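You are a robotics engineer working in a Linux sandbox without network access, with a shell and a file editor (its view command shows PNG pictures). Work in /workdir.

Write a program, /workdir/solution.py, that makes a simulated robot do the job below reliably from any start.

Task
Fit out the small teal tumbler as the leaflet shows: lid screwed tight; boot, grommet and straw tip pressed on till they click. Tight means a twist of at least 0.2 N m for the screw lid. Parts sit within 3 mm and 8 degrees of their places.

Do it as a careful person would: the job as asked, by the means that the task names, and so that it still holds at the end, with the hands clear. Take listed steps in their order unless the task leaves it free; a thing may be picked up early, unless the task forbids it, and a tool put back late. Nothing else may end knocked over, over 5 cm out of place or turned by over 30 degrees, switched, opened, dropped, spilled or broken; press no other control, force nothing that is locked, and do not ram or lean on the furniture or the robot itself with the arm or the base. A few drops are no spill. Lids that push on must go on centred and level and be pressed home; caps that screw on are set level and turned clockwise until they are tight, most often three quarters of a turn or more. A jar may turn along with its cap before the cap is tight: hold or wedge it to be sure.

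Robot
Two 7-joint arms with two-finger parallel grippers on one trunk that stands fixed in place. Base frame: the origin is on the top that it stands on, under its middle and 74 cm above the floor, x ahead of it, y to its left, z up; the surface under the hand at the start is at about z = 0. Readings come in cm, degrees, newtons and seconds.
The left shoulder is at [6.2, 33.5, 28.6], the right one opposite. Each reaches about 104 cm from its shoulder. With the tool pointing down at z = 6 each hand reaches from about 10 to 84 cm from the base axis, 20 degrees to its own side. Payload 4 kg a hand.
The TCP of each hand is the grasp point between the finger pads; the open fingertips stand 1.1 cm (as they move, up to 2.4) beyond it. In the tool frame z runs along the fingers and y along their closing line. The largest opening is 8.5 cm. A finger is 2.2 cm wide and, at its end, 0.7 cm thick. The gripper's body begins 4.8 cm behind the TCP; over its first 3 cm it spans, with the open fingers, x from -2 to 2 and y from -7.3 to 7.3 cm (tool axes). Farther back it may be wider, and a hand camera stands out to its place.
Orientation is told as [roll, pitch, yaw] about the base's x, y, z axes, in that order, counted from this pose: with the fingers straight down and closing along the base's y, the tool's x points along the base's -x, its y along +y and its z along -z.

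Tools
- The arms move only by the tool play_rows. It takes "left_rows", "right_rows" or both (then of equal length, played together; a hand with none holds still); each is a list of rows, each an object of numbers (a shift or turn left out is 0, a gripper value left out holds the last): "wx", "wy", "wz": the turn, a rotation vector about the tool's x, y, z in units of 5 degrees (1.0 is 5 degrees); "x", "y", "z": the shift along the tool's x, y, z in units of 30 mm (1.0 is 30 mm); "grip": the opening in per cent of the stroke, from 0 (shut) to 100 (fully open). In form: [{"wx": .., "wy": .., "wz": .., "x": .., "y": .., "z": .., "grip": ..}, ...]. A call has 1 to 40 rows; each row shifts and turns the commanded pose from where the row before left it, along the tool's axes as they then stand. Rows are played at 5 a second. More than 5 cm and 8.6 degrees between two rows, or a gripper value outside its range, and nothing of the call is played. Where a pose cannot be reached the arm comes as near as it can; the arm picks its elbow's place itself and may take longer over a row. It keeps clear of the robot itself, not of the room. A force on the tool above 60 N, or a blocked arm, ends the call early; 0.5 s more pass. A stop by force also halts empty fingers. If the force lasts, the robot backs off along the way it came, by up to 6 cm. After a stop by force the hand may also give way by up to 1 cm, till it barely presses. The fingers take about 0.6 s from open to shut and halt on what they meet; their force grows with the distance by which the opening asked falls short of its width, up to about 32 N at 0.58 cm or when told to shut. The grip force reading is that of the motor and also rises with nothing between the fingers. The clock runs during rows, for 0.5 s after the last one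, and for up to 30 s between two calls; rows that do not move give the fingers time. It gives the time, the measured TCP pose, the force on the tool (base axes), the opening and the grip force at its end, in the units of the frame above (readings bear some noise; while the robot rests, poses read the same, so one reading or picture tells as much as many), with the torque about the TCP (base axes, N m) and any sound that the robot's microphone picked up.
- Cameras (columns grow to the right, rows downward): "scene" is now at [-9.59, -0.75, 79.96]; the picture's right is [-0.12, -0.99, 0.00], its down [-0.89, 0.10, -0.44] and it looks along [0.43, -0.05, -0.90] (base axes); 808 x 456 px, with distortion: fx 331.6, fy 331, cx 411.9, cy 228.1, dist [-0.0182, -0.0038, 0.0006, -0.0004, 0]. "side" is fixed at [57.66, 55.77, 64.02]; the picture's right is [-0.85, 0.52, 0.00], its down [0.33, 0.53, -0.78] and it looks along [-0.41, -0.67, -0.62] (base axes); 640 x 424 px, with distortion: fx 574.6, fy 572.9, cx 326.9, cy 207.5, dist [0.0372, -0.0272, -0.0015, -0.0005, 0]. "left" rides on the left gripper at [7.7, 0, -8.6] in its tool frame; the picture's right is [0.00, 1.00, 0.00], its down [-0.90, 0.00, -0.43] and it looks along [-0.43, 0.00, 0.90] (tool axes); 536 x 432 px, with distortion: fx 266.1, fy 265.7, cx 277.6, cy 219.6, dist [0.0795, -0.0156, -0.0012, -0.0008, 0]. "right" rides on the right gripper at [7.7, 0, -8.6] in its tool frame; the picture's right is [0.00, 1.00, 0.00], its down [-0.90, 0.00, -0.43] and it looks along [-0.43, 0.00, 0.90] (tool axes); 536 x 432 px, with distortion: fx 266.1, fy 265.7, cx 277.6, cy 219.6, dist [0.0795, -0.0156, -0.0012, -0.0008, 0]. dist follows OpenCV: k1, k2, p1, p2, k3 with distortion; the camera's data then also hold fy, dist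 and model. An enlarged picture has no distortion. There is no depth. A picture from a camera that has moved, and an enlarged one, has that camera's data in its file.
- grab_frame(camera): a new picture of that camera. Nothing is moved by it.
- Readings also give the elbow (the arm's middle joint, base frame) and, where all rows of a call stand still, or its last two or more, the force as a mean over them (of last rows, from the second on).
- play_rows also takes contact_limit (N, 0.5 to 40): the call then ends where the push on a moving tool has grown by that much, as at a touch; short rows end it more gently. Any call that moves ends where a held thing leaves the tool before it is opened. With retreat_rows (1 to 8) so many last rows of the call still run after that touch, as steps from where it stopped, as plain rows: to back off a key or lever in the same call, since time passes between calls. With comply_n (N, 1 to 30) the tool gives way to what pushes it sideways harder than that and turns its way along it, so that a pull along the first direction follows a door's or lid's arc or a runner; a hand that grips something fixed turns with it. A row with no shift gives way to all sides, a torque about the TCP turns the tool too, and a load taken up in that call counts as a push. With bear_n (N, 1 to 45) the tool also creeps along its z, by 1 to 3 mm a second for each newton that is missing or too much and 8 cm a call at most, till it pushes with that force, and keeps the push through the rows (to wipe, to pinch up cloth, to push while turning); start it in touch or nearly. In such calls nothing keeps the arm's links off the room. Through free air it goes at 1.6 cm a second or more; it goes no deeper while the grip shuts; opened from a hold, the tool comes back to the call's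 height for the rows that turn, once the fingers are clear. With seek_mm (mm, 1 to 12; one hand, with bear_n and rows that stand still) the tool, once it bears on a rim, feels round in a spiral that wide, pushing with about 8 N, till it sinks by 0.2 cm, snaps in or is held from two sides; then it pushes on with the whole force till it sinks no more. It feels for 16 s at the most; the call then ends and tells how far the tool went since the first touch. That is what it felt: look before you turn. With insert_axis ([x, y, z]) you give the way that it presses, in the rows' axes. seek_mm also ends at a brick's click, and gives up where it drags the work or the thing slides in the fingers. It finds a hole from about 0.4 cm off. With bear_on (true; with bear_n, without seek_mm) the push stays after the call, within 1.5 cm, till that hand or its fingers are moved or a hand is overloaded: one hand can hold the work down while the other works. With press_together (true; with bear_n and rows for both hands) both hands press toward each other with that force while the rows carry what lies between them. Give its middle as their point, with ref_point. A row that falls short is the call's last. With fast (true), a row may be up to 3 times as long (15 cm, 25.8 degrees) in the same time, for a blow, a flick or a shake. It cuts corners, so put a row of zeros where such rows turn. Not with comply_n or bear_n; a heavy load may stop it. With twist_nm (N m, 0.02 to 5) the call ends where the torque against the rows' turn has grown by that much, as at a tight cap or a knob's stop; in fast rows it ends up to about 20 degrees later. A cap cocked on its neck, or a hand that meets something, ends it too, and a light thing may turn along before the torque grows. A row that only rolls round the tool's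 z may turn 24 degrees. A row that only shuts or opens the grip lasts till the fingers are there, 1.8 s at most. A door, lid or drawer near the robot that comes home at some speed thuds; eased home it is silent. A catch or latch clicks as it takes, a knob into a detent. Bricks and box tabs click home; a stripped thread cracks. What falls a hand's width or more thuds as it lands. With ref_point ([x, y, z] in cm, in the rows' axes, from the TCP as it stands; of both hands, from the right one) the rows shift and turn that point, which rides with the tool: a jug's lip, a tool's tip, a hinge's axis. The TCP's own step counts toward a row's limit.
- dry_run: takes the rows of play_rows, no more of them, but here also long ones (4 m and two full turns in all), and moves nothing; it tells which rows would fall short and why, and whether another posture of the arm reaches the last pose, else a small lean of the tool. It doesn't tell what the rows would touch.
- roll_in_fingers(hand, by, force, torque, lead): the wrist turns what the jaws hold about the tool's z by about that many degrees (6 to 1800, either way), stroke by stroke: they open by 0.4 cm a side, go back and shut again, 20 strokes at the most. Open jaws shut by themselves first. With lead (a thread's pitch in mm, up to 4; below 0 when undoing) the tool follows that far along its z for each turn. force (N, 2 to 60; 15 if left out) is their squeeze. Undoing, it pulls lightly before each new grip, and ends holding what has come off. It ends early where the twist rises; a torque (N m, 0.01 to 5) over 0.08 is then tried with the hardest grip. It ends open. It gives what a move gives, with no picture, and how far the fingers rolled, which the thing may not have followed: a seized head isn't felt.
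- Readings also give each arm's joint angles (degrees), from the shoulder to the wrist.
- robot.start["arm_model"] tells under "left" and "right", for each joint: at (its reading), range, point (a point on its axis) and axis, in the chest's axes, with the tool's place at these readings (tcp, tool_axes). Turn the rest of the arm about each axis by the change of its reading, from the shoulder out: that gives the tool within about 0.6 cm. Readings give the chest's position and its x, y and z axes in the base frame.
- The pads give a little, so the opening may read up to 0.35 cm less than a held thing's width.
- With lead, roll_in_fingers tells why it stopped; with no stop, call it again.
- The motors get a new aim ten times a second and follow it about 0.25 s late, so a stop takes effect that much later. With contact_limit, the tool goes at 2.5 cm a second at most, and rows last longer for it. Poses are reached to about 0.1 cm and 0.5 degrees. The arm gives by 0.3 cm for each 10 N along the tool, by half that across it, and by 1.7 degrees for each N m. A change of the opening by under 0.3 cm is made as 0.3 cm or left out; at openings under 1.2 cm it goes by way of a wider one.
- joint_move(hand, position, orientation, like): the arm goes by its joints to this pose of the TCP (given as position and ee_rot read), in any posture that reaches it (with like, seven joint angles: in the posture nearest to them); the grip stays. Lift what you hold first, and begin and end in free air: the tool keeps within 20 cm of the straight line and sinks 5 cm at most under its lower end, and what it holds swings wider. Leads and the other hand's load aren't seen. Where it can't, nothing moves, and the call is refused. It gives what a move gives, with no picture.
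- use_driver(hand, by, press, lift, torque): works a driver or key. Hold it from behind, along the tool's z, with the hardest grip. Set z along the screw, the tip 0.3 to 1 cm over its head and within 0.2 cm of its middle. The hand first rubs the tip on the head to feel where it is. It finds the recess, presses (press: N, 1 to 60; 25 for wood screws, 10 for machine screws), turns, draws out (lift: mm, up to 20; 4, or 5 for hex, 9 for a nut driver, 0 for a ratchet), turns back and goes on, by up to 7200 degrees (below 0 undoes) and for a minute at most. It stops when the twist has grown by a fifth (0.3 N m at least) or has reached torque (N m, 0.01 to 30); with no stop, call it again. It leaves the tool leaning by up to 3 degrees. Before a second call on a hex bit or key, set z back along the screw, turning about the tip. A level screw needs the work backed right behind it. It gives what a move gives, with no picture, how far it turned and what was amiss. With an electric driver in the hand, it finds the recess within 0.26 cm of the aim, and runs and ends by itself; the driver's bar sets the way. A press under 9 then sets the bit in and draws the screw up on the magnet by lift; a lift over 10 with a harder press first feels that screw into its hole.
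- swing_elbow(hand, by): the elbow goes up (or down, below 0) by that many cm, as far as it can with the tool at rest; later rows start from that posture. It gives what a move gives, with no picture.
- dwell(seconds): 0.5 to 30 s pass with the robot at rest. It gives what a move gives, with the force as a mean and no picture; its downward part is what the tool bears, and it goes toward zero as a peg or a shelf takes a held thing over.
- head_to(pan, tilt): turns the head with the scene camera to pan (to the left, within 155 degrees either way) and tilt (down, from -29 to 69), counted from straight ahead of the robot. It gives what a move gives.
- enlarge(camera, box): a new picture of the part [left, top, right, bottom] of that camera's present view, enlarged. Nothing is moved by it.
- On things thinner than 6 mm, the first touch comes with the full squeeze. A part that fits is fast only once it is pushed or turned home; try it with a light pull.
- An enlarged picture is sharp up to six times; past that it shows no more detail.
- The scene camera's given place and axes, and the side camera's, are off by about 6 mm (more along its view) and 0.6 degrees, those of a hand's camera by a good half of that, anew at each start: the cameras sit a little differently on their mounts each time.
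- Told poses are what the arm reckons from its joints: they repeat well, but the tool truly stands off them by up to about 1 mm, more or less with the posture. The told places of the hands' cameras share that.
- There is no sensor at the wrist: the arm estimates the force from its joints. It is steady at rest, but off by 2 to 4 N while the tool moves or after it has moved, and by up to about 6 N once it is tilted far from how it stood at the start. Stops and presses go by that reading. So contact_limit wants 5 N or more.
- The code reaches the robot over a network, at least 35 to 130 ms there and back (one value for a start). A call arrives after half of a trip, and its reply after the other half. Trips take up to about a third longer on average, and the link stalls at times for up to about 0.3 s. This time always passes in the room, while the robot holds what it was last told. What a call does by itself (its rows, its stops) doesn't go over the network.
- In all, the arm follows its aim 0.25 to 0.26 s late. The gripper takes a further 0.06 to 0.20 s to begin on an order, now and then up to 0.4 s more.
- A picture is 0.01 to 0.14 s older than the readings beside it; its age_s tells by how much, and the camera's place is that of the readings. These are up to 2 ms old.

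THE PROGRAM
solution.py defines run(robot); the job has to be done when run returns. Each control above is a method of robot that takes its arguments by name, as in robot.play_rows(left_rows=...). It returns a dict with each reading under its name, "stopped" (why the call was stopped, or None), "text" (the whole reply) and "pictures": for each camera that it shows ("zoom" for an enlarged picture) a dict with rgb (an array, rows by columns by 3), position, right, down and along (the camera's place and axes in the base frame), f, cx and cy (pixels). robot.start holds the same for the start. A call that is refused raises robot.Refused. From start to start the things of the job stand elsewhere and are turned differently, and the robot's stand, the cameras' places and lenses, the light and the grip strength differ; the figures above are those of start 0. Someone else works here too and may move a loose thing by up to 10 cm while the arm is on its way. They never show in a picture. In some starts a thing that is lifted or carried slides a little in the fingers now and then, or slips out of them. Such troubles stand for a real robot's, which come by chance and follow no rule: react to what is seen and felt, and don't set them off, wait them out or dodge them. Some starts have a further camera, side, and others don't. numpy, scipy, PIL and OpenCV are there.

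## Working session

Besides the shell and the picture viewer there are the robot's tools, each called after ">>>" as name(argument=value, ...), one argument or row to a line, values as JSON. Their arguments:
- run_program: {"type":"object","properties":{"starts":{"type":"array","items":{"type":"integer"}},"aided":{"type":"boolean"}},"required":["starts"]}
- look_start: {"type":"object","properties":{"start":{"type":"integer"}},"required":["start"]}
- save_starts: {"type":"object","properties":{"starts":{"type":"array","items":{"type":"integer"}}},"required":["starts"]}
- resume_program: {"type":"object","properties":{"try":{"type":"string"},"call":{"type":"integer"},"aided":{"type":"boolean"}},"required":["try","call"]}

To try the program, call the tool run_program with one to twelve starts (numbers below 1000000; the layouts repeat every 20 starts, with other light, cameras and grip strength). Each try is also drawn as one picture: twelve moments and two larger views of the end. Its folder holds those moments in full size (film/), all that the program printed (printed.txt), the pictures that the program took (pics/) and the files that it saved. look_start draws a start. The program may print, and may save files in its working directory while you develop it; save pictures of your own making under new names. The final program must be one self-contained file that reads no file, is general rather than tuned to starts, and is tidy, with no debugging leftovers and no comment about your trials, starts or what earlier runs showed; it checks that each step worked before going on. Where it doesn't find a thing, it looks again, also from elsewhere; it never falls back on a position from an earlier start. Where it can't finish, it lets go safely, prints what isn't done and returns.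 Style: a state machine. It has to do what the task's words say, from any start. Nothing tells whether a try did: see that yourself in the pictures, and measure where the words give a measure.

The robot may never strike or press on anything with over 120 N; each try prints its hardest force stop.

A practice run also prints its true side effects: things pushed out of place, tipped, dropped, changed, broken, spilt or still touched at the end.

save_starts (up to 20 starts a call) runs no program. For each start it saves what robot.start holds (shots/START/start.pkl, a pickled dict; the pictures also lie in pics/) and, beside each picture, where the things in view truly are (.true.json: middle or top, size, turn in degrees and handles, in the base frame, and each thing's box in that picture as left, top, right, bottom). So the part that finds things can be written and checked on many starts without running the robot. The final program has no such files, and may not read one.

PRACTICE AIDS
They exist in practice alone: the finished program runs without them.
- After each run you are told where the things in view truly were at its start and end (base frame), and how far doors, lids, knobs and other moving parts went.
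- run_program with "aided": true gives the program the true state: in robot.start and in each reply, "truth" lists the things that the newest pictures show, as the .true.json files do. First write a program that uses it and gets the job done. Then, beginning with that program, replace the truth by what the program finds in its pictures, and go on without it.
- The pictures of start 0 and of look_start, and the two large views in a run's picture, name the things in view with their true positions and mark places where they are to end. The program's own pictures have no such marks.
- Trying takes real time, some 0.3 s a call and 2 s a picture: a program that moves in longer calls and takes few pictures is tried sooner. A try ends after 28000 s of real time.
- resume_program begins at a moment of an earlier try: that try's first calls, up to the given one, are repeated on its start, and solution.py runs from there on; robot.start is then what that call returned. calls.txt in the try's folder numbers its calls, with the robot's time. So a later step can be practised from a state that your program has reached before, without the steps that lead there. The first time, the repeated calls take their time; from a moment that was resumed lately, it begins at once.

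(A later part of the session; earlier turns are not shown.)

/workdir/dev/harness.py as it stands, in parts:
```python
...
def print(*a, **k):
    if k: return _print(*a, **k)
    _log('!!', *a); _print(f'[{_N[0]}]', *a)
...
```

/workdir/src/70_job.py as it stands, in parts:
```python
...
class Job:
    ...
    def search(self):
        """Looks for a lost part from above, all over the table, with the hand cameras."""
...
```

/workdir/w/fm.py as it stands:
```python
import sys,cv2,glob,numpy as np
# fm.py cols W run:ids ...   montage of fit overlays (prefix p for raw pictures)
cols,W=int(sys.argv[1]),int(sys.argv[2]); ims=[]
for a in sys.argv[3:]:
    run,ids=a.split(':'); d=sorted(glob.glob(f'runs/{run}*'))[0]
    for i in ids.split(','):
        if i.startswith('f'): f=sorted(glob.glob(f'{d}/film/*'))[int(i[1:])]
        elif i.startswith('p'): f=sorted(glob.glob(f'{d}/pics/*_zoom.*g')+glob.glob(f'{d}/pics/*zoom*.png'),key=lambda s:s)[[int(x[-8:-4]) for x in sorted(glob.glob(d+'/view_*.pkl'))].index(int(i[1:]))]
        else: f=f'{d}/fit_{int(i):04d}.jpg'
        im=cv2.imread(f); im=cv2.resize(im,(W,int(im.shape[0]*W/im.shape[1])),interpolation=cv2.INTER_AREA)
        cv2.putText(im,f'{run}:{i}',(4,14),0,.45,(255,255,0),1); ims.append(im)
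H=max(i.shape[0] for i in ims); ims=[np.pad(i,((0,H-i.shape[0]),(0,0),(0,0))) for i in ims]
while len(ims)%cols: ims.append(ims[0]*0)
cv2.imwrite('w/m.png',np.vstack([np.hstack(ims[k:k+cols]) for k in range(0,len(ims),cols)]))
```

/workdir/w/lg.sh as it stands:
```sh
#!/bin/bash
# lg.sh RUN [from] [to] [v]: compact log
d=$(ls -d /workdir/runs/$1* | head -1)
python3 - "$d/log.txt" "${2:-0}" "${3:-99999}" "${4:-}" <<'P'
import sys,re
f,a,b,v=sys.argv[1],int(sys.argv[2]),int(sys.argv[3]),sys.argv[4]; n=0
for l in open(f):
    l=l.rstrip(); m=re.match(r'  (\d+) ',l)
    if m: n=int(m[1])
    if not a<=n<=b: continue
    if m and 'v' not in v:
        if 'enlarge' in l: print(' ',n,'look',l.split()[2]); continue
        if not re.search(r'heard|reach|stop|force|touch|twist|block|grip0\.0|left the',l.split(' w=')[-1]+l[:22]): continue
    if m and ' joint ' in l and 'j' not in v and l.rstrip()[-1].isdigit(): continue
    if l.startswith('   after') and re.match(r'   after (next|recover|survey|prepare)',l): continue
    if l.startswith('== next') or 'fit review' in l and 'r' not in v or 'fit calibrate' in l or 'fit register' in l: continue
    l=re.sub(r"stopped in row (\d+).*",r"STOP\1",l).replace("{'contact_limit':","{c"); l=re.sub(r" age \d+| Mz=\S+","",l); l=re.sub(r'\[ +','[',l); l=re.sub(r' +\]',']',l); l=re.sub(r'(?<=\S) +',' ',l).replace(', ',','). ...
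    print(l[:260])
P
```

>>> run_program(
  starts=[400,401,402,403,404,405,406,407,408,409,410,411],
  aided=true,
)

```text
start 400: the program ran to its end; ended at 761 s after 471 calls; force stops 0; side effects: none; picture: runs/037_start400/film.png
truly, at the start (base frame, cm): silicone boot middle [21.5, -1.5, 1.3], turned -82.0 degrees; ring handle middle [23.3, 15.6, 5.9], turned -69.0 degrees; seal ring middle [20.2, 25.0, 2.9], turned -69.0 degrees; drinking straw middle [32.9, -24.4, 9.1], turned -108.0 degrees; daisy topper middle [23.8, -16.8, 3.2], turned -108.0 degrees; small teal tumbler middle [35.5, 17.6, 4.6], turned -57.0 degrees; screw lid middle [32.1, -15.8, 2.8], turned -73.0 degrees; straw grommet middle [25.5, -11.6, 2.0], turned -108.0 degrees; straw tip middle [22.1, -22.1, 3.9], turned -108.0 degrees; tumbler leaflet middle [54.3, -0.3, 13.3], turned -91.0 degrees; lid parts board middle [29.5, -18.6, 1.7], turned -108.0 degrees; cup parts board middle [27.6, 21.1, 4.6], turned -69.0 degrees
truly, at the end (base frame, cm): silicone boot middle [21.6, -1.4, 1.3], turned -124.0 degrees; ring handle middle [20.2, -1.9, 8.4], turned -163.0 degrees; seal ring middle [21.6, -1.4, 12.9], turned -96.0 degrees; drinking straw middle [21.6, -1.4, 10.1], turned -127.0 degrees; daisy topper middle [21.5, -1.4, 15.3], turned -161.0 degrees; small teal tumbler middle [21.6, -1.4, 6.8], turned -163.0 degrees; screw lid middle [21.6, -1.4, 12.8], turned 164.0 degrees; straw grommet middle [21.6, -1.4, 14.0], turned -126.0 degrees; straw tip middle [21.6, -1.4, 19.4], turned -155.0 degrees
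[471] The tumbler is fitted out.
cpu 95

start 401: the program ran to its end; ended at 712 s after 429 calls; force stops 0; side effects: none; picture: runs/037_start401/film.png
truly, at the start (base frame, cm): silicone boot middle [25.3, 5.5, 1.3], turned -111.0 degrees; ring handle middle [24.3, 23.9, 5.9], turned -94.0 degrees; seal ring middle [25.5, 33.8, 2.9], turned -94.0 degrees; drinking straw middle [29.7, -18.2, 9.1], turned -106.0 degrees; daisy topper middle [20.4, -10.9, 3.2], turned -106.0 degrees; small teal tumbler middle [38.4, 32.6, 4.6], turned -98.0 degrees; screw lid middle [28.3, -9.7, 2.8], turned -141.0 degrees; straw grommet middle [21.9, -5.6, 2.0], turned -106.0 degrees; straw tip middle [18.9, -16.2, 3.9], turned -106.0 degrees; tumbler leaflet middle [54.2, 3.2, 13.3], turned -92.0 degrees; cup parts board middle [30.5, 27.1, 4.6], turned -94.0 degrees; lid parts board middle [26.2, -12.5, 1.7], turned -106.0 degrees; mica tub middle [61.5, -57.0, 3.5], turned -74.0 degrees
truly, at the end (base frame, cm): silicone boot middle [25.3, 5.5, 1.3], turned -154.0 degrees; ring handle middle [23.9, 5.0, 8.4], turned -162.0 degrees; seal ring middle [25.3, 5.5, 12.9], turned 165.0 degrees; drinking straw middle [25.2, 5.5, 10.1], turned -142.0 degrees; daisy topper middle [25.2, 5.4, 15.3], turned -41.0 degrees; small teal tumbler middle [25.3, 5.5, 6.8], turned 17.0 degrees; screw lid middle [25.3, 5.5, 12.8], turned 48.0 degrees; straw grommet middle [25.3, 5.5, 14.0], turned -140.0 degrees; straw tip middle [25.2, 5.5, 19.4], turned -125.0 degrees
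[429] The tumbler is fitted out.
cpu 90

start 402: the program ran to its end; ended at 939 s after 546 calls; force stops 0; side effects: none; picture: runs/037_start402/film.png
truly, at the start (base frame, cm): silicone boot middle [27.3, -13.5, 1.3], turned -86.0 degrees; ring handle middle [26.4, 9.2, 5.9], turned -98.0 degrees; seal ring middle [28.3, 19.0, 2.9], turned -98.0 degrees; drinking straw middle [39.5, -34.5, 9.1], turned -87.0 degrees; daisy topper middle [28.2, -30.6, 3.2], turned -87.0 degrees; small teal tumbler middle [40.0, 1.9, 4.6], turned -100.0 degrees; screw lid middle [36.7, -21.4, 2.8], turned -123.0 degrees; straw grommet middle [27.9, -25.1, 2.0], turned -87.0 degrees; straw tip middle [28.5, -36.1, 3.9], turned -87.0 degrees; tumbler leaflet middle [59.0, -11.1, 13.3], turned -90.0 degrees; cup parts board middle [32.9, 12.0, 4.6], turned -98.0 degrees; lid parts board middle [34.2, -30.2, 1.7], turned -87.0 degrees; mica tub middle [66.5, -72.0, 3.5], turned -75.0 degrees
truly, at the end (base frame, cm): silicone boot middle [27.8, -13.6, 1.3], turned -131.0 degrees; ring handle middle [26.3, -14.0, 8.4], turned -167.0 degrees; seal ring middle [27.7, -13.6, 12.9], turned -157.0 degrees; drinking straw middle [27.8, -13.6, 10.1], turned -21.0 degrees; daisy topper middle [27.7, -13.6, 15.3], turned -108.0 degrees; small teal tumbler middle [27.8, -13.6, 6.8], turned -18.0 degrees; screw lid middle [27.8, -13.6, 12.8], turned 85.0 degrees; straw grommet middle [27.8, -13.6, 14.0], turned 137.0 degrees; straw tip middle [27.8, -13.6, 19.3], turned -24.0 degrees
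[40] tumbler: it has moved
[58] tumbler: it has moved
[307] grommet: the grommet is not seen in the fingers
[324] grommet: it is not seen in its place
[333] grommet: it is not seen in its place
[546] The tumbler is fitted out.
cpu 153

start 403: the program ran to its end; ended at 930 s after 558 calls; force stops 0; side effects: none; picture: runs/037_start403/film.png
truly, at the start (base frame, cm): silicone boot middle [18.8, -4.2, 1.3], turned -89.0 degrees; ring handle middle [20.4, 12.2, 5.9], turned -86.0 degrees; seal ring middle [20.2, 22.1, 2.9], turned -86.0 degrees; drinking straw middle [28.6, -28.1, 9.1], turned -106.0 degrees; daisy topper middle [19.2, -20.8, 3.2], turned -106.0 degrees; small teal tumbler middle [35.3, 10.7, 4.6], turned -6.0 degrees; screw lid middle [36.0, -15.6, 2.2], turned -9.0 degrees; straw grommet middle [20.7, -15.5, 2.0], turned -106.0 degrees; straw tip middle [17.7, -26.1, 3.9], turned -106.0 degrees; tumbler leaflet middle [51.0, -2.0, 13.3], turned -92.0 degrees; mica tub middle [56.5, -67.0, 3.5], turned -74.0 degrees; cup parts board middle [26.1, 16.3, 4.6], turned -86.0 degrees
truly, at the end (base frame, cm): silicone boot middle [19.2, -4.8, 1.3], turned -136.0 degrees; ring handle middle [17.9, -5.1, 8.4], turned -166.0 degrees; seal ring middle [19.2, -4.8, 12.9], turned -70.0 degrees; drinking straw middle [19.1, -4.7, 10.1], turned 16.0 degrees; daisy topper middle [19.3, -4.8, 15.3], turned -106.0 degrees; small teal tumbler middle [19.2, -4.8, 6.8], turned 179.0 degrees; screw lid middle [19.2, -4.8, 12.8], turned -70.0 degrees; straw grommet middle [19.2, -4.8, 14.0], turned -76.0 degrees; straw tip middle [19.5, -4.8, 19.4], turned -132.0 degrees
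[281] grommet: the grommet is not seen in the fingers
[297] grommet: it is not seen in its place
[300] grommet: it is not seen in its place
[434] daisy: it catches on the way in
[558] The tumbler is fitted out.
cpu 124

start 404: the program ran to its end; ended at 873 s after 534 calls; force stops 0; side effects: none; picture: runs/037_start404/film.png
truly, at the start (base frame, cm): silicone boot middle [24.0, -10.6, 1.3], turned -70.0 degrees; ring handle middle [23.5, 5.2, 5.9], turned -87.0 degrees; seal ring middle [23.5, 15.1, 2.9], turned -87.0 degrees; drinking straw middle [34.9, -33.8, 9.1], turned -85.0 degrees; daisy topper middle [23.6, -30.3, 3.2], turned -85.0 degrees; small teal tumbler middle [32.6, 11.7, 4.6], turned -78.0 degrees; screw lid middle [31.8, -19.7, 2.4], turned 68.0 degrees; straw grommet middle [25.7, -19.9, 0.8], turned -159.0 degrees; straw tip middle [24.0, -35.8, 3.9], turned -85.0 degrees; tumbler leaflet middle [53.2, -10.1, 13.3], turned -91.0 degrees; mica tub middle [61.5, -72.0, 3.5], turned -74.0 degrees; cup parts board middle [29.3, 9.1, 4.6], turned -87.0 degrees; lid parts board middle [29.6, -29.8, 1.7], turned -85.0 degrees
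truly, at the end (base frame, cm): silicone boot middle [27.5, -7.5, 1.3], turned -136.0 degrees; ring handle middle [26.1, -7.9, 8.4], turned -165.0 degrees; seal ring middle [27.6, -7.5, 12.9], turned 97.0 degrees; drinking straw middle [27.6, -7.5, 10.1], turned 8.0 degrees; daisy topper middle [27.5, -7.5, 15.3], turned -105.0 degrees; small teal tumbler middle [27.5, -7.5, 6.8], turned -121.0 degrees; screw lid middle [27.5, -7.5, 12.9], turned -89.0 degrees; straw grommet middle [27.5, -7.5, 14.0], turned -180.0 degrees; straw tip middle [27.5, -7.5, 19.3], turned -133.0 degrees
[177] seal: it is not seen in its place
[180] seal: it is not seen in its place
[244] lid: it catches on the way in
[534] The tumbler is fitted out.
cpu 115

start 405: the program ran to its end; ended at 785 s after 509 calls; force stops 0; side effects: none; picture: runs/037_start405/film.png
truly, at the start (base frame, cm): silicone boot middle [23.6, -3.1, 1.3], turned -78.0 degrees; ring handle middle [22.9, 13.4, 5.9], turned -89.0 degrees; seal ring middle [23.1, 23.3, 2.9], turned -89.0 degrees; drinking straw middle [32.5, -26.0, 9.1], turned -98.0 degrees; daisy topper middle [22.2, -20.0, 3.2], turned -98.0 degrees; small teal tumbler middle [32.0, 22.1, 4.6], turned -40.0 degrees; screw lid middle [34.2, -13.4, 2.8], turned 58.0 degrees; straw grommet middle [23.0, -14.5, 2.0], turned -98.0 degrees; straw tip middle [21.4, -25.4, 3.9], turned -98.0 degrees; tumbler leaflet middle [53.7, -3.3, 13.3], turned -85.0 degrees; cup parts board middle [28.8, 17.2, 4.6], turned -89.0 degrees; mica tub middle [61.5, -62.0, 3.5], turned -74.0 degrees; lid parts board middle [28.2, -20.8, 1.7], turned -98.0 degrees
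truly, at the end (base frame, cm): silicone boot middle [23.8, -2.8, 1.3], turned -119.0 degrees; ring handle middle [22.4, -3.1, 8.4], turned -164.0 degrees; seal ring middle [23.8, -2.7, 12.9], turned -92.0 degrees; drinking straw middle [23.8, -2.8, 10.1], turned -8.0 degrees; daisy topper middle [23.8, -2.8, 15.3], turned 76.0 degrees; small teal tumbler middle [23.8, -2.8, 6.8], turned -174.0 degrees; screw lid middle [23.8, -2.8, 12.8], turned -15.0 degrees; straw grommet middle [23.8, -2.8, 14.0], turned -105.0 degrees; straw tip middle [23.8, -2.8, 19.4], turned -141.0 degrees
[387] daisy: it catches on the way in
[398] daisy: it catches on the way in
[410] daisy: it catches on the way in
[426] daisy: it catches on the way in
[509] The tumbler is fitted out.
cpu 96

start 406: the program ran to its end; ended at 834 s after 504 calls; force stops 0; side effects: none; picture: runs/037_start406/film.png
truly, at the start (base frame, cm): silicone boot middle [21.7, -7.6, 1.3], turned -69.0 degrees; ring handle middle [23.1, 10.5, 5.9], turned -80.0 degrees; seal ring middle [21.8, 20.4, 2.9], turned -80.0 degrees; drinking straw middle [33.7, -30.0, 9.1], turned -89.0 degrees; daisy topper middle [22.6, -25.8, 3.2], turned -89.0 degrees; small teal tumbler middle [33.4, 12.0, 4.6], turned 23.0 degrees; screw lid middle [30.1, -22.4, 2.8], turned -62.0 degrees; straw grommet middle [22.5, -20.3, 2.0], turned -89.0 degrees; straw tip middle [22.7, -31.3, 3.9], turned -89.0 degrees; mica tub middle [61.5, -67.0, 3.5], turned -74.0 degrees; tumbler leaflet middle [52.8, -10.6, 13.3], turned -90.0 degrees; cup parts board middle [28.4, 15.2, 4.6], turned -80.0 degrees; lid parts board middle [28.6, -25.6, 1.7], turned -89.0 degrees
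truly, at the end (base frame, cm): silicone boot middle [22.2, -8.2, 1.3], turned -111.0 degrees; ring handle middle [20.8, -8.6, 8.4], turned -165.0 degrees; seal ring middle [22.1, -8.2, 12.9], turned -63.0 degrees; drinking straw middle [22.1, -8.2, 10.1], turned -55.0 degrees; daisy topper middle [22.2, -8.2, 15.3], turned -105.0 degrees; small teal tumbler middle [22.2, -8.2, 6.8], turned -173.0 degrees; screw lid middle [22.2, -8.2, 12.8], turned 163.0 degrees; straw grommet middle [22.2, -8.2, 14.0], turned -90.0 degrees; straw tip middle [22.2, -8.2, 19.3], turned -91.0 degrees
[107] tumbler: the left hand fell short: stopped in row 2 (left hand): the held thing left the tool; the commanded pose is now the measured one
[504] The tumbler is fitted out.
cpu 117

start 407: the program ran to its end; ended at 771 s after 453 calls; force stops 0; side effects: none; picture: runs/037_start407/film.png
truly, at the start (base frame, cm): silicone boot middle [21.5, -4.1, 1.3], turned -84.0 degrees; ring handle middle [23.2, 8.9, 5.9], turned -87.0 degrees; seal ring middle [23.2, 18.9, 2.9], turned -87.0 degrees; drinking straw middle [34.7, -29.7, 9.1], turned -88.0 degrees; daisy topper middle [23.5, -25.7, 3.2], turned -88.0 degrees; small teal tumbler middle [32.5, 17.9, 4.6], turned -16.0 degrees; screw lid middle [31.5, -20.5, 2.8], turned 105.0 degrees; straw grommet middle [23.3, -20.2, 2.0], turned -88.0 degrees; straw tip middle [23.7, -31.2, 3.9], turned -88.0 degrees; tumbler leaflet middle [54.4, -15.0, 13.3], turned -96.0 degrees; mica tub middle [61.5, -67.0, 3.5], turned -74.0 degrees; cup parts board middle [29.0, 12.9, 4.6], turned -87.0 degrees; lid parts board middle [29.5, -25.4, 1.7], turned -88.0 degrees
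truly, at the end (base frame, cm): silicone boot middle [21.7, -4.4, 1.3], turned -130.0 degrees; ring handle middle [20.4, -4.8, 8.4], turned -165.0 degrees; seal ring middle [21.7, -4.4, 12.9], turned -176.0 degrees; drinking straw middle [21.7, -4.4, 10.1], turned -90.0 degrees; daisy topper middle [21.7, -4.4, 15.3], turned -103.0 degrees; small teal tumbler middle [21.7, -4.4, 6.8], turned 0.0 degrees; screw lid middle [21.7, -4.4, 12.8], turned 34.0 degrees; straw grommet middle [21.7, -4.4, 14.0], turned -90.0 degrees; straw tip middle [21.7, -4.4, 19.4], turned -136.0 degrees
[453] The tumbler is fitted out.
cpu 92

start 408: the program ran to its end; ended at 883 s after 540 calls; force stops 0; side effects: none; picture: runs/037_start408/film.png
truly, at the start (base frame, cm): silicone boot middle [22.8, 0.7, 1.3], turned -91.0 degrees; ring handle middle [22.0, 18.0, 5.9], turned -97.0 degrees; seal ring middle [23.7, 27.8, 2.9], turned -97.0 degrees; drinking straw middle [31.3, -25.0, 9.1], turned -95.0 degrees; daisy topper middle [20.7, -19.6, 3.2], turned -95.0 degrees; small teal tumbler middle [37.3, 25.8, 4.6], turned -107.0 degrees; screw lid middle [33.7, -20.4, 2.8], turned 173.0 degrees; straw grommet middle [22.6, -9.8, 1.0], turned -62.0 degrees; straw tip middle [20.2, -25.1, 3.9], turned -95.0 degrees; tumbler leaflet middle [53.1, -4.5, 13.3], turned -88.0 degrees; cup parts board middle [28.4, 20.9, 4.6], turned -97.0 degrees; lid parts board middle [26.7, -20.1, 1.7], turned -95.0 degrees; mica tub middle [61.5, -62.0, 3.5], turned -74.0 degrees
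truly, at the end (base frame, cm): silicone boot middle [22.7, 1.0, 1.3], turned -135.0 degrees; ring handle middle [21.2, 0.6, 8.4], turned -162.0 degrees; seal ring middle [22.6, 1.0, 12.9], turned 160.0 degrees; drinking straw middle [22.6, 0.9, 10.1], turned -64.0 degrees; daisy topper middle [22.7, 1.0, 15.3], turned -103.0 degrees; small teal tumbler middle [22.7, 1.0, 6.8], turned 18.0 degrees; screw lid middle [22.7, 1.0, 12.8], turned -4.0 degrees; straw grommet middle [22.7, 1.0, 14.0], turned -153.0 degrees; straw tip middle [22.7, 1.0, 19.3], turned -47.0 degrees
[179] lid: it catches on the way in
[190] lid: it catches on the way in
[202] lid: it catches on the way in
[213] lid: it catches on the way in
[227] lid: it catches on the way in
[540] The tumbler is fitted out.
cpu 100

start 409: the program ran to its end; ended at 919 s after 534 calls; force stops 0; side effects: none; picture: runs/037_start409/film.png
truly, at the start (base frame, cm): silicone boot middle [26.7, -0.7, 1.3], turned -74.0 degrees; ring handle middle [26.1, 17.6, 5.9], turned -97.0 degrees; seal ring middle [27.8, 27.4, 2.9], turned -97.0 degrees; drinking straw middle [35.9, -27.0, 9.1], turned -101.0 degrees; daisy topper middle [25.9, -20.5, 3.2], turned -101.0 degrees; small teal tumbler middle [37.3, 16.2, 4.6], turned -46.0 degrees; screw lid middle [40.2, -20.9, 2.8], turned 122.0 degrees; straw grommet middle [26.9, -15.1, 2.0], turned -101.0 degrees; straw tip middle [24.9, -25.9, 3.9], turned -101.0 degrees; tumbler leaflet middle [61.5, 12.9, 13.3], turned -92.0 degrees; lid parts board middle [31.8, -21.6, 1.7], turned -101.0 degrees; cup parts board middle [32.5, 20.5, 4.6], turned -97.0 degrees
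truly, at the end (base frame, cm): silicone boot middle [26.9, -0.8, 1.3], turned -113.0 degrees; ring handle middle [25.5, -1.1, 8.4], turned -163.0 degrees; seal ring middle [27.0, -0.7, 12.9], turned -85.0 degrees; drinking straw middle [27.0, -0.7, 10.1], turned 17.0 degrees; daisy topper middle [26.9, -0.8, 15.3], turned -44.0 degrees; small teal tumbler middle [26.9, -0.8, 6.8], turned -156.0 degrees; screw lid middle [26.9, -0.8, 12.8], turned 51.0 degrees; straw grommet middle [26.9, -0.8, 14.0], turned -107.0 degrees; straw tip middle [26.9, -0.8, 19.4], turned -36.0 degrees
[38] tumbler: it lies elsewhere
[75] tumbler: it catches on the way in
[338] straw: the right arm was stopped: stopped (right hand): the held thing left the tool; the commanded pose is now the measured one
[354] straw: it lies elsewhere
[447] daisy: it catches on the way in
[534] The tumbler is fitted out.
cpu 118

start 410: the program ran to its end; ended at 777 s after 476 calls; force stops 0; side effects: none; picture: runs/037_start410/film.png
truly, at the start (base frame, cm): silicone boot middle [26.8, -1.9, 1.3], turned -110.0 degrees; ring handle middle [27.4, 15.8, 5.9], turned -73.0 degrees; seal ring middle [25.0, 25.5, 2.9], turned -73.0 degrees; drinking straw middle [34.9, -27.5, 9.1], turned -104.0 degrees; daisy topper middle [25.3, -20.5, 3.2], turned -104.0 degrees; small teal tumbler middle [34.7, 22.2, 4.6], turned -177.0 degrees; screw lid middle [35.1, -17.4, 2.8], turned 74.0 degrees; straw grommet middle [26.6, -15.1, 2.0], turned -104.0 degrees; straw tip middle [24.0, -25.8, 3.9], turned -104.0 degrees; tumbler leaflet middle [59.3, -9.8, 13.3], turned -83.0 degrees; cup parts board middle [32.0, 21.1, 4.6], turned -73.0 degrees; lid parts board middle [31.1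, -21.9, 1.7], turned -104.0 degrees
truly, at the end (base frame, cm): silicone boot middle [27.1, -1.8, 1.3], turned -155.0 degrees; ring handle middle [25.6, -2.1, 8.4], turned -166.0 degrees; seal ring middle [27.0, -1.9, 12.9], turned -79.0 degrees; drinking straw middle [27.1, -1.8, 10.1], turned -58.0 degrees; daisy topper middle [27.1, -1.8, 15.3], turned -47.0 degrees; small teal tumbler middle [27.1, -1.8, 6.8], turned -167.0 degrees; screw lid middle [27.1, -1.8, 12.8], turned -1.0 degrees; straw grommet middle [27.1, -1.8, 14.0], turned -58.0 degrees; straw tip middle [27.1, -1.8, 19.4], turned -60.0 degrees
[384] daisy: it catches on the way in
[476] The tumbler is fitted out.
cpu 92

start 411: the program ran to its end; ended at 857 s after 522 calls; force stops 0; side effects: none; picture: runs/037_start411/film.png
truly, at the start (base frame, cm): silicone boot middle [23.2, -6.4, 1.3], turned -63.0 degrees; ring handle middle [24.9, 8.0, 5.9], turned -79.0 degrees; seal ring middle [23.6, 17.8, 2.9], turned -79.0 degrees; drinking straw middle [30.2, -31.5, 9.1], turned -100.0 degrees; daisy topper middle [20.1, -25.3, 3.2], turned -100.0 degrees; small teal tumbler middle [36.8, 21.1, 4.6], turned -108.0 degrees; screw lid middle [33.9, -19.6, 2.8], turned -175.0 degrees; straw grommet middle [24.1, -15.6, 0.9], turned -32.0 degrees; straw tip middle [19.2, -30.7, 3.9], turned -100.0 degrees; tumbler leaflet middle [56.6, -5.5, 13.3], turned -91.0 degrees; cup parts board middle [30.2, 12.7, 4.6], turned -79.0 degrees; mica tub middle [61.5, -67.0, 3.5], turned -75.0 degrees; lid parts board middle [26.0, -26.3, 1.7], turned -100.0 degrees
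truly, at the end (base frame, cm): silicone boot middle [23.3, -6.9, 1.3], turned -111.0 degrees; ring handle middle [21.9, -7.3, 8.4], turned -167.0 degrees; seal ring middle [23.3, -6.9, 12.9], turned -79.0 degrees; drinking straw middle [23.3, -6.8, 10.1], turned -40.0 degrees; daisy topper middle [23.4, -6.9, 15.3], turned -106.0 degrees; small teal tumbler middle [23.3, -6.9, 6.8], turned -92.0 degrees; screw lid middle [23.3, -6.9, 12.8], turned 59.0 degrees; straw grommet middle [23.3, -6.9, 14.0], turned -63.0 degrees; straw tip middle [23.3, -6.9, 19.3], turned -129.0 degrees
[177] lid: it catches on the way in
[188] lid: it catches on the way in
[337] grommet: it catches on the way in
[522] The tumbler is fitted out.
cpu 99
```

```bash
cd /workdir; w/lg.sh 037_start408 165 240 v | cut -c1-175 | grep -v "fit settled\|fit refit\|fit see_hold\|enlarge\|after\|fit cup" | head -90
```

```text
  165 r n2 t=267.1 p=[33.67,-20.38,6.63] r=[0.0,0.1,-165.5] F=[-0.9,-0.7,-0.1] w=7.53 T[33.7,-20.4,2.8]/0 T[23.0,0.9,6.8]/0
  166 r n6 t=268.9 p=[33.69,-20.39,4.34] r=[0.0,0.0,-165.5] F=[-1.0,-0.7,0.7] w=7.53 T[33.7,-20.4,2.8]/0 T[23.0,0.9,6.8]/0 {c 7}
  167 r grip0.0 t=270.6 p=[33.69,-20.39,4.36] r=[-0.1,0.1,-165.5] F=[-1.0,-0.7,0.9] w=5.83 T[33.7,-20.4,2.8]/0 T[23.0,0.9,6.8]/0
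  168 r n10 t=273.2 p=[35.18,-20.41,8.29] r=[0.0,0.1,-165.5] F=[-0.7,-0.6,-1.6] w=5.83 T[35.2,-20.4,6.7]/0 T[23.0,0.9,6.8]/0 {c 15}
== line_up lid [168]
  171 r n2 t=278.0 p=[22.7,0.93,20.35] r=[-0.1,0.1,-149.8] F=[-1.1,-1.5,0.5] w=5.83 T[22.7,0.9,18.8]/0 T[23.0,0.9,6.8]/0
     held lid at [22.7 1.01 18.79] err [-0. 0.11 -0.01] tilt 0.5/0 | top seal at [22.94 0.98 12.93] err [0.04 0.08 0.03] tilt 0.0/0
  173 r n3 t=279.5 p=[22.89,0.89,17.02] r=[-0.1,0.1,-149.8] F=[-1.4,-0.5,-0.2] w=5.83 T[22.9,0.9,15.5]/0 T[23.0,0.9,6.8]/0
     held lid at [22.88 0.98 15.48] err [-0.02 0.08 -0.02] tilt 0.5/0 | top seal at [23.11 1.11 12.93] err [0.21 0.21 0.03] tilt 0.0/0
== insert lid [174]
  175 r n2 t=280.9 p=[23.06,1.05,16.75] r=[-0.1,0.1,-149.8] F=[-1.9,-1.3,-0.2] w=5.83 T[23.1,1.0,15.2]/0 T[23.0,0.9,6.8]/0
  176 r n2 t=281.9 p=[23.19,1.04,16.51] r=[-0.1,0.1,-149.8] F=[-0.9,-0.7,0.0] w=5.83 T[23.2,1.1,14.9]/0 T[23.0,0.9,6.8]/0
  177 r n2 t=282.9 p=[23.08,1.04,16.25] r=[-0.1,0.1,-149.8] F=[0.2,0.2,0.6] w=5.83 T[23.1,1.0,14.7]/0 T[23.0,0.9,6.8]/0
  178 r n3 t=284.2 p=[23.07,1.04,15.84] r=[-0.1,0.1,-149.8] F=[-1.6,-0.3,0.6] w=5.83 T[23.1,1.1,14.3]/0 T[23.0,0.9,6.8]/0 {c 6.0} STOP3
  179 r n2 t=285.3 p=[23.08,1.06,15.82] r=[-0.1,0.1,-149.8] F=[-1.9,0.0,0.7] w=5.83 T[23.1,1.1,14.3]/0 T[23.0,0.9,6.8]/0 {c 6.0} STOP2
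!! lid: it catches on the way in
  180 r n4 t=286.7 p=[23.13,1.0,17.79] r=[-0.1,0.1,-149.8] F=[-0.8,-1.0,-0.7] w=5.83 T[23.1,1.0,16.3]/0 T[23.0,0.9,6.8]/0
== line_up lid [180]
  182 r n2 t=289.4 p=[23.12,1.03,20.32] r=[0.0,-0.2,-135.0] F=[-1.9,0.5,-1.1] w=5.83 T[23.1,1.0,18.8]/1 T[23.0,0.9,6.8]/0
     held lid at [23.08 1.13 18.79] err [-0.02 0.13 -0.01] tilt 0.9/1 | top seal at [22.91 1.02 12.93] err [0.01 0.12 0.03] tilt 0.0/0
  184 r n3 t=290.9 p=[22.91,0.97,16.98] r=[0.0,-0.2,-135.0] F=[-0.9,-1.1,-0.1] w=5.83 T[22.9,1.0,15.4]/1 T[23.0,0.9,6.8]/0
     held lid at [22.85 1.07 15.46] err [-0.05 0.07 0.06] tilt 0.7/1 | top seal at [23.05 1.17 12.93] err [0.15 0.27 0.03] tilt 0.0/0
== insert lid [185]
  186 r n2 t=292.2 p=[23.21,1.16,16.7] r=[0.0,-0.2,-135.0] F=[-3.0,0.0,-0.9] w=5.83 T[23.2,1.2,15.2]/1 T[23.0,0.9,6.8]/0
  187 r n2 t=293.2 p=[23.21,1.18,16.52] r=[0.0,-0.2,-135.0] F=[-0.8,-1.3,-0.5] w=5.83 T[23.2,1.2,14.9]/1 T[23.0,0.9,6.8]/0
  188 r n2 t=294.2 p=[23.2,1.15,16.2] r=[0.0,-0.2,-135.0] F=[-0.2,-0.2,-0.2] w=5.83 T[23.2,1.2,14.6]/1 T[23.0,0.9,6.8]/0
  189 r n3 t=295.4 p=[23.16,1.28,15.85] r=[-0.1,-0.2,-135.0] F=[0.0,-0.8,0.5] w=5.83 T[23.1,1.3,14.3]/1 T[23.0,0.9,6.8]/0 {c 6.0} STOP3
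  190 r n2 t=296.6 p=[23.14,1.29,15.85] r=[0.0,-0.2,-135.0] F=[-1.3,-0.8,1.4] w=5.83 T[23.1,1.3,14.3]/1 T[23.0,1.0,6.8]/0 {c 6.0} STOP2
!! lid: it catches on the way in
  191 r n3 t=297.8 p=[23.19,1.25,17.83] r=[0.0,-0.2,-135.0] F=[-2.1,-0.1,-1.3] w=5.83 T[23.2,1.2,16.3]/1 T[23.0,0.9,6.8]/0
== line_up lid [191]
  194 r n2 t=302.9 p=[23.15,1.12,20.31] r=[0.1,0.1,-90.1] F=[0.2,0.8,-0.5] w=5.83 T[23.2,1.1,18.8]/1 T[23.0,0.9,6.8]/0
     held lid at [23.05 1.24 18.79] err [-0.15 0.14 -0.01] tilt 0.7/1 | top seal at [22.87 1.11 12.93] err [-0.03 0.11 0.03] tilt 0.0/0
  196 r n3 t=304.4 p=[22.96,1.01,17.03] r=[0.1,0.1,-90.1] F=[-1.4,-1.3,-0.6] w=5.83 T[23.0,1.0,15.5]/1 T[23.0,0.9,6.8]/0
     held lid at [22.84 1.09 15.52] err [-0.16 0.09 0.02] tilt 0.7/1 | top seal at [22.83 1.22 12.93] err [-0.07 0.22 0.03] tilt 0.0/0
== insert lid [197]
  198 r n2 t=305.7 p=[22.95,1.0,16.72] r=[0.1,0.1,-90.1] F=[-1.1,0.3,-0.2] w=5.83 T[23.0,1.0,15.2]/1 T[23.0,0.9,6.8]/0
  199 r n2 t=306.7 p=[22.96,1.0,16.47] r=[0.1,0.1,-90.1] F=[-1.2,-0.7,0.1] w=5.83 T[23.0,1.0,14.9]/1 T[23.0,0.9,6.8]/0
  200 r n2 t=307.7 p=[22.87,1.01,16.25] r=[0.1,0.1,-90.1] F=[-1.4,0.0,0.2] w=5.83 T[22.9,1.0,14.7]/1 T[23.0,0.9,6.8]/0
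  201 r n3 t=308.9 p=[22.93,0.97,15.51] r=[0.1,0.0,-90.1] F=[-2.1,-1.5,-0.4] w=5.83 T[22.9,1.0,13.9]/1 T[23.0,0.9,6.8]/0 {c 6.0}
  202 r n10 t=310.2 p=[22.93,1.05,15.43] r=[0.1,0.0,-90.1] F=[-0.5,-1.4,1.0] w=5.83 T[23.0,1.1,13.9]/1 T[23.0,0.9,6.8]/0 {c 6.0} STOP3
!! lid: it catches on the way in
  203 r n4 t=311.6 p=[23.04,1.05,17.78] r=[-0.4,0.1,-89.6] F=[-0.5,-1.0,-1.7] w=5.83 T[23.0,1.0,16.2]/0 T[23.0,0.9,6.8]/0
== line_up lid [203]
  205 r n2 t=315.0 p=[23.0,1.19,20.3] r=[0.1,0.0,-60.0] F=[-0.5,-1.1,-0.4] w=5.83 T[23.0,1.2,18.8]/1 T[23.0,0.9,6.8]/0
     held lid at [22.84 1.26 18.8] err [-0.16 0.06 -0.] tilt 0.6/1 | top seal at [22.78 1.08 12.93] err [-0.12 0.08 0.03] tilt 0.0/0
  207 r n3 t=316.6 p=[22.92,0.99,16.97] r=[0.1,0.0,-60.0] F=[-1.0,-0.5,-0.9] w=5.83 T[22.9,1.0,15.4]/1 T[23.0,0.9,6.8]/0
     held lid at [22.77 1.08 15.47] err [-0.13 0.08 0.07] tilt 0.7/1 | top seal at [22.81 1.08 12.93] err [-0.09 0.08 0.03] tilt 0.0/0
== insert lid [208]
  209 r n2 t=317.9 p=[23.1,1.0,16.74] r=[0.1,0.0,-60.0] F=[-0.3,-1.8,-1.1] w=5.83 T[23.1,1.0,15.2]/1 T[23.0,0.9,6.8]/0
  210 r n2 t=318.9 p=[23.05,1.11,16.45] r=[0.1,0.0,-60.0] F=[-1.1,-1.1,1.4] w=5.83 T[23.1,1.1,14.9]/1 T[23.0,0.9,6.8]/0
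  211 r n2 t=319.9 p=[23.06,1.11,16.2] r=[0.1,0.0,-60.0] F=[-1.1,-2.0,0.3] w=5.83 T[23.1,1.1,14.7]/1 T[23.0,0.9,6.8]/0
  212 r n3 t=321.1 p=[23.05,1.03,15.84] r=[0.0,0.0,-60.0] F=[-1.3,-1.2,1.2] w=5.83 T[23.1,1.0,14.3]/1 T[23.0,1.0,6.8]/0 {c 6.0} STOP3
  213 r n2 t=322.3 p=[23.05,1.06,15.84] r=[0.0,0.0,-60.0] F=[-1.2,-0.7,0.6] w=5.83 T[23.1,1.1,14.3]/1 T[23.0,1.0,6.8]/0 {c 6.0} STOP2
!! lid: it catches on the way in
  214 r n3 t=323.4 p=[23.07,1.04,17.76] r=[0.1,0.0,-60.0] F=[-2.1,-0.8,-1.8] w=5.83 T[23.1,1.1,16.2]/1 T[23.0,1.0,6.8]/0
== line_up lid [214]
  219 r n2 t=336.0 p=[22.69,1.17,20.27] r=[0.0,-0.1,120.3] F=[-1.3,-1.0,-1.5] w=5.83 T[22.7,1.2,18.7]/1 T[23.0,1.0,6.8]/0
     held lid at [22.7 1.1 18.77] err [0. -0.1 0.07] tilt 0.7/1 | top seal at [22.93 0.88 12.93] err [0.03 -0.12 0.03] tilt 0.0/0
  221 r n3 t=337.5 p=[22.91,0.97,16.99] r=[0.0,-0.1,120.3] F=[-1.4,-2.1,-0.2] w=5.83 T[22.9,1.0,15.4]/1 T[23.0,1.0,6.8]/0
     held lid at [22.91 0.91 15.49] err [0.01 -0.09 0.09] tilt 0.6/1 | top seal at [23.05 0.74 12.93] err [0.15 -0.26 0.03] tilt 0.0/0
== insert lid [222]
  223 r n2 t=338.8 p=[23.2,0.87,16.67] r=[0.0,-0.1,120.3] F=[-1.7,-0.7,0.7] w=5.83 T[23.2,0.9,15.1]/1 T[23.0,1.0,6.8]/0
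  224 r n2 t=339.8 p=[23.19,0.87,16.44] r=[0.0,-0.1,120.3] F=[-1.0,-1.3,-0.6] w=5.83 T[23.2,0.9,14.9]/1 T[23.0,1.0,6.8]/0
  225 r n2 t=340.8 p=[23.18,0.9,16.18] r=[0.0,-0.1,120.3] F=[-1.8,-1.4,-0.2] w=5.83 T[23.2,0.9,14.6]/1 T[23.0,1.0,6.8]/0
  226 r n3 t=342.1 p=[23.12,0.88,15.81] r=[0.0,-0.1,120.3] F=[-0.2,-1.3,0.2] w=5.83 T[23.1,0.9,14.3]/1 T[23.0,1.0,6.8]/0 {c 6.0} STOP3
  227 r n2 t=343.2 p=[23.09,0.93,15.79] r=[0.1,-0.1,120.3] F=[-0.8,-2.3,0.0] w=5.83 T[23.1,0.9,14.2]/1 T[23.0,1.0,6.8]/0 {c 6.0} STOP2
!! lid: it catches on the way in
  228 r n4 t=344.6 p=[23.24,0.81,17.76] r=[0.0,-0.1,120.3] F=[-1.0,-1.4,-0.9] w=5.83 T[23.3,0.8,16.2]/1 T[23.0,1.0,6.8]/0
== line_up lid [228]
  230 r n2 t=347.5 p=[23.04,0.8,20.3] r=[0.3,-0.1,150.4] F=[-1.2,-0.7,-0.7] w=5.83 T[23.0,0.8,18.7]/1 T[23.0,1.0,6.8]/0
     held lid at [23.08 0.79 18.8] err [0.08 -0.01 0.1] tilt 0.5/1 | top seal at [22.97 0.94 12.93] err [0.07 -0.06 0.03] tilt 0.0/0
  232 r n3 t=349.0 p=[22.93,0.93,17.02] r=[0.3,-0.1,150.4] F=[-1.0,-1.3,-0.3] w=5.83 T[22.9,0.9,15.5]/1 T[23.0,1.0,6.8]/0
     held lid at [22.98 0.95 15.52] err [0.08 0.05 0.02] tilt 0.5/1 | top seal at [23.15 0.88 12.93] err [0.25 -0.12 0.03] tilt 0.0/0
== insert lid [233]
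  234 r n2 t=350.3 p=[23.1,0.84,16.7] r=[0.3,-0.1,150.4] F=[-1.8,-0.9,-0.7] w=5.83 T[23.1,0.8,15.1]/1 T[23.0,1.0,6.8]/0
  235 r n2 t=351.3 p=[23.1,0.86,16.46] r=[0.3,-0.1,150.4] F=[-1.7,-1.0,-0.2] w=5.83 T[23.1,0.9,14.9]/1 T[23.0,1.0,6.8]/0
  236 r n2 t=352.3 p=[23.17,0.85,16.21] r=[0.3,-0.1,150.4] F=[-1.9,-0.5,0.4] w=5.83 T[23.1,0.9,14.7]/1 T[23.0,1.0,6.8]/0
  237 r n3 t=353.6 p=[23.08,0.96,15.8] r=[0.3,0.0,150.4] F=[-0.5,-0.9,0.2] w=5.83 T[23.1,1.0,14.2]/1 T[23.0,1.0,6.8]/0 {c 6.0} STOP3
  238 r n2 t=354.6 p=[23.11,0.86,15.53] r=[-0.2,-0.3,150.4] F=[-1.3,-0.1,0.5] w=5.83 T[23.1,0.9,14.0]/1 T[23.0,1.0,6.8]/0 {c 6.0}
  239 r n10 t=356.5 p=[23.04,0.92,14.9] r=[-0.2,-0.1,150.3] F=[-1.3,-0.7,0.6] w=5.83 T[23.0,0.9,13.4]/1 T[23.0,0.9,6.8]/0 {c 6.0} STOP7
  240 r n7 t=357.8 p=[23.06,0.91,14.9] r=[-0.2,-0.1,150.3] F=[-1.1,-1.6,0.4] w=5.83 T[23.1,0.9,13.4]/1 T[23.0,0.9,6.8]/0 {c 6.0} STOP4
```

```bash
cd /workdir; w/lg.sh 037_start408 171 174 v | cut -c1-175; python3 w/fm.py 2 780 037_start408:172,174; cat > w/s3.py <<'E'
import glob,re,collections,sys,numpy as np
np.set_printoptions(precision=2,suppress=True)
R=collections.defaultdict(list)
for f in sorted(glob.glob('/workdir/runs/0[23]*/log.txt') if len(sys.argv)<2 else [g for a in sys.argv[1:] for g in glob.glob(f'/workdir/runs/{a}*/log.txt')]):
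    k=0; yaw=0
    for l in open(f):
        if l.startswith('=='): k=0
        m=re.search(r' r=\[(.*?)\]',l)
        if m: yaw=np.radians(float(m[1].split(',')[2]))
        m=re.match(r'\s+held (\w+) at \[.*?\] err \[(.*?)\].*top (\w+) at \[.*?\] err \[(.*?)\]',l)
        if m:
            a,b=(np.array(m[i].split(),float) for i in(2,4)); d=(b-a); z=complex(*d[:2])*np.exp(-1j*yaw)*-1
            R[m[1],k].append((z.real,z.imag)); k+=1
for k,v in sorted(R.items()):
    v=np.array(v); v=v[np.abs(v).max(1)<.8]; print(k,len(v),'mean',v.mean(0),'sd',v.std(0),'p90',np.percentile(np.hypot(*v.T),90).round(2))
E
python3 w/s3.py
```

```text
  171 r n2 t=278.0 p=[22.7,0.93,20.35] r=[-0.1,0.1,-149.8] F=[-1.1,-1.5,0.5] w=5.83 T[22.7,0.9,18.8]/0 T[23.0,0.9,6.8]/0
  172 enlarge right [165,169,384,346]
     fit see_hold score 0.77 shown 0.96 step [0.02 -0.06 -0.01] [-0.54 -0.2 -0.]
     fit see_hold score 0.76 shown 0.96 step [0.06 -0.06 -0.06] [-0.52 0.22 -0.03]
     fit cup_shift score 0.62 shown 0.41 step [0.23 0.02 0.] [-0. -0.01 -0.]
     held lid at [22.7 1.01 18.79] err [-0. 0.11 -0.01] tilt 0.5/0 | top seal at [22.94 0.98 12.93] err [0.04 0.08 0.03] tilt 0.0/0
  173 r n3 t=279.5 p=[22.89,0.89,17.02] r=[-0.1,0.1,-149.8] F=[-1.4,-0.5,-0.2] w=5.83 T[22.9,0.9,15.5]/0 T[23.0,0.9,6.8]/0
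  174 enlarge right [174,185,373,346]
     fit see_hold score 0.72 shown 0.96 step [-0. -0.01 -0.01] [-0.03 0.01 -0.]
     fit see_hold score 0.75 shown 0.96 step [0.04 -0.01 -0.07] [0.05 0.55 -0.02]
     fit cup_shift score 0.70 shown 0.27 step [0.17 0.13 -0.] [-0. 0. 0.]
     held lid at [22.88 0.98 15.48] err [-0.02 0.08 -0.02] tilt 0.5/0 | top seal at [23.11 1.11 12.93] err [0.21 0.21 0.03] tilt 0.0/0
   after line_up cpu 0.7: lid at [22.88 0.98 15.48] err [-0.02 0.08 -0.02] tilt 0.5/0
== insert lid [174]
('daisy', 0) 75 mean [0.08 0.  ] sd [0.15 0.12] p90 0.39
('daisy', 1) 73 mean [ 0.1 -0. ] sd [0.17 0.13] p90 0.38
('grommet', 0) 51 mean [ 0.08 -0.  ] sd [0.09 0.04] p90 0.22
('grommet', 1) 51 mean [ 0.05 -0.  ] sd [0.07 0.03] p90 0.14
('handle', 0) 60 mean [-0.03  0.02] sd [0.14 0.1 ] p90 0.28
('handle', 1) 60 mean [-0.06  0.02] sd [0.17 0.11] p90 0.37
('lid', 0) 67 mean [0.02 0.  ] sd [0.05 0.04] p90 0.1
('lid', 1) 67 mean [ 0.05 -0.01] sd [0.09 0.06] p90 0.16
('seal', 0) 64 mean [ 0.15 -0.03] sd [0.12 0.13] p90 0.33
('seal', 1) 63 mean [ 0.11 -0.03] sd [0.1  0.12] p90 0.28
('straw', 0) 58 mean [0.15 0.01] sd [0.13 0.06] p90 0.39
('straw', 1) 57 mean [0.1 0. ] sd [0.16 0.05] p90 0.35
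('tip', 0) 53 mean [ 0.02 -0.01] sd [0.12 0.09] p90 0.24
('tip', 1) 52 mean [ 0. -0.] sd [0.12 0.08] p90 0.21
('tumbler', 0) 59 mean [-0.06  0.01] sd [0.09 0.05] p90 0.17
('tumbler', 1) 59 mean [-0.09 -0.  ] sd [0.08 0.05] p90 0.18
```

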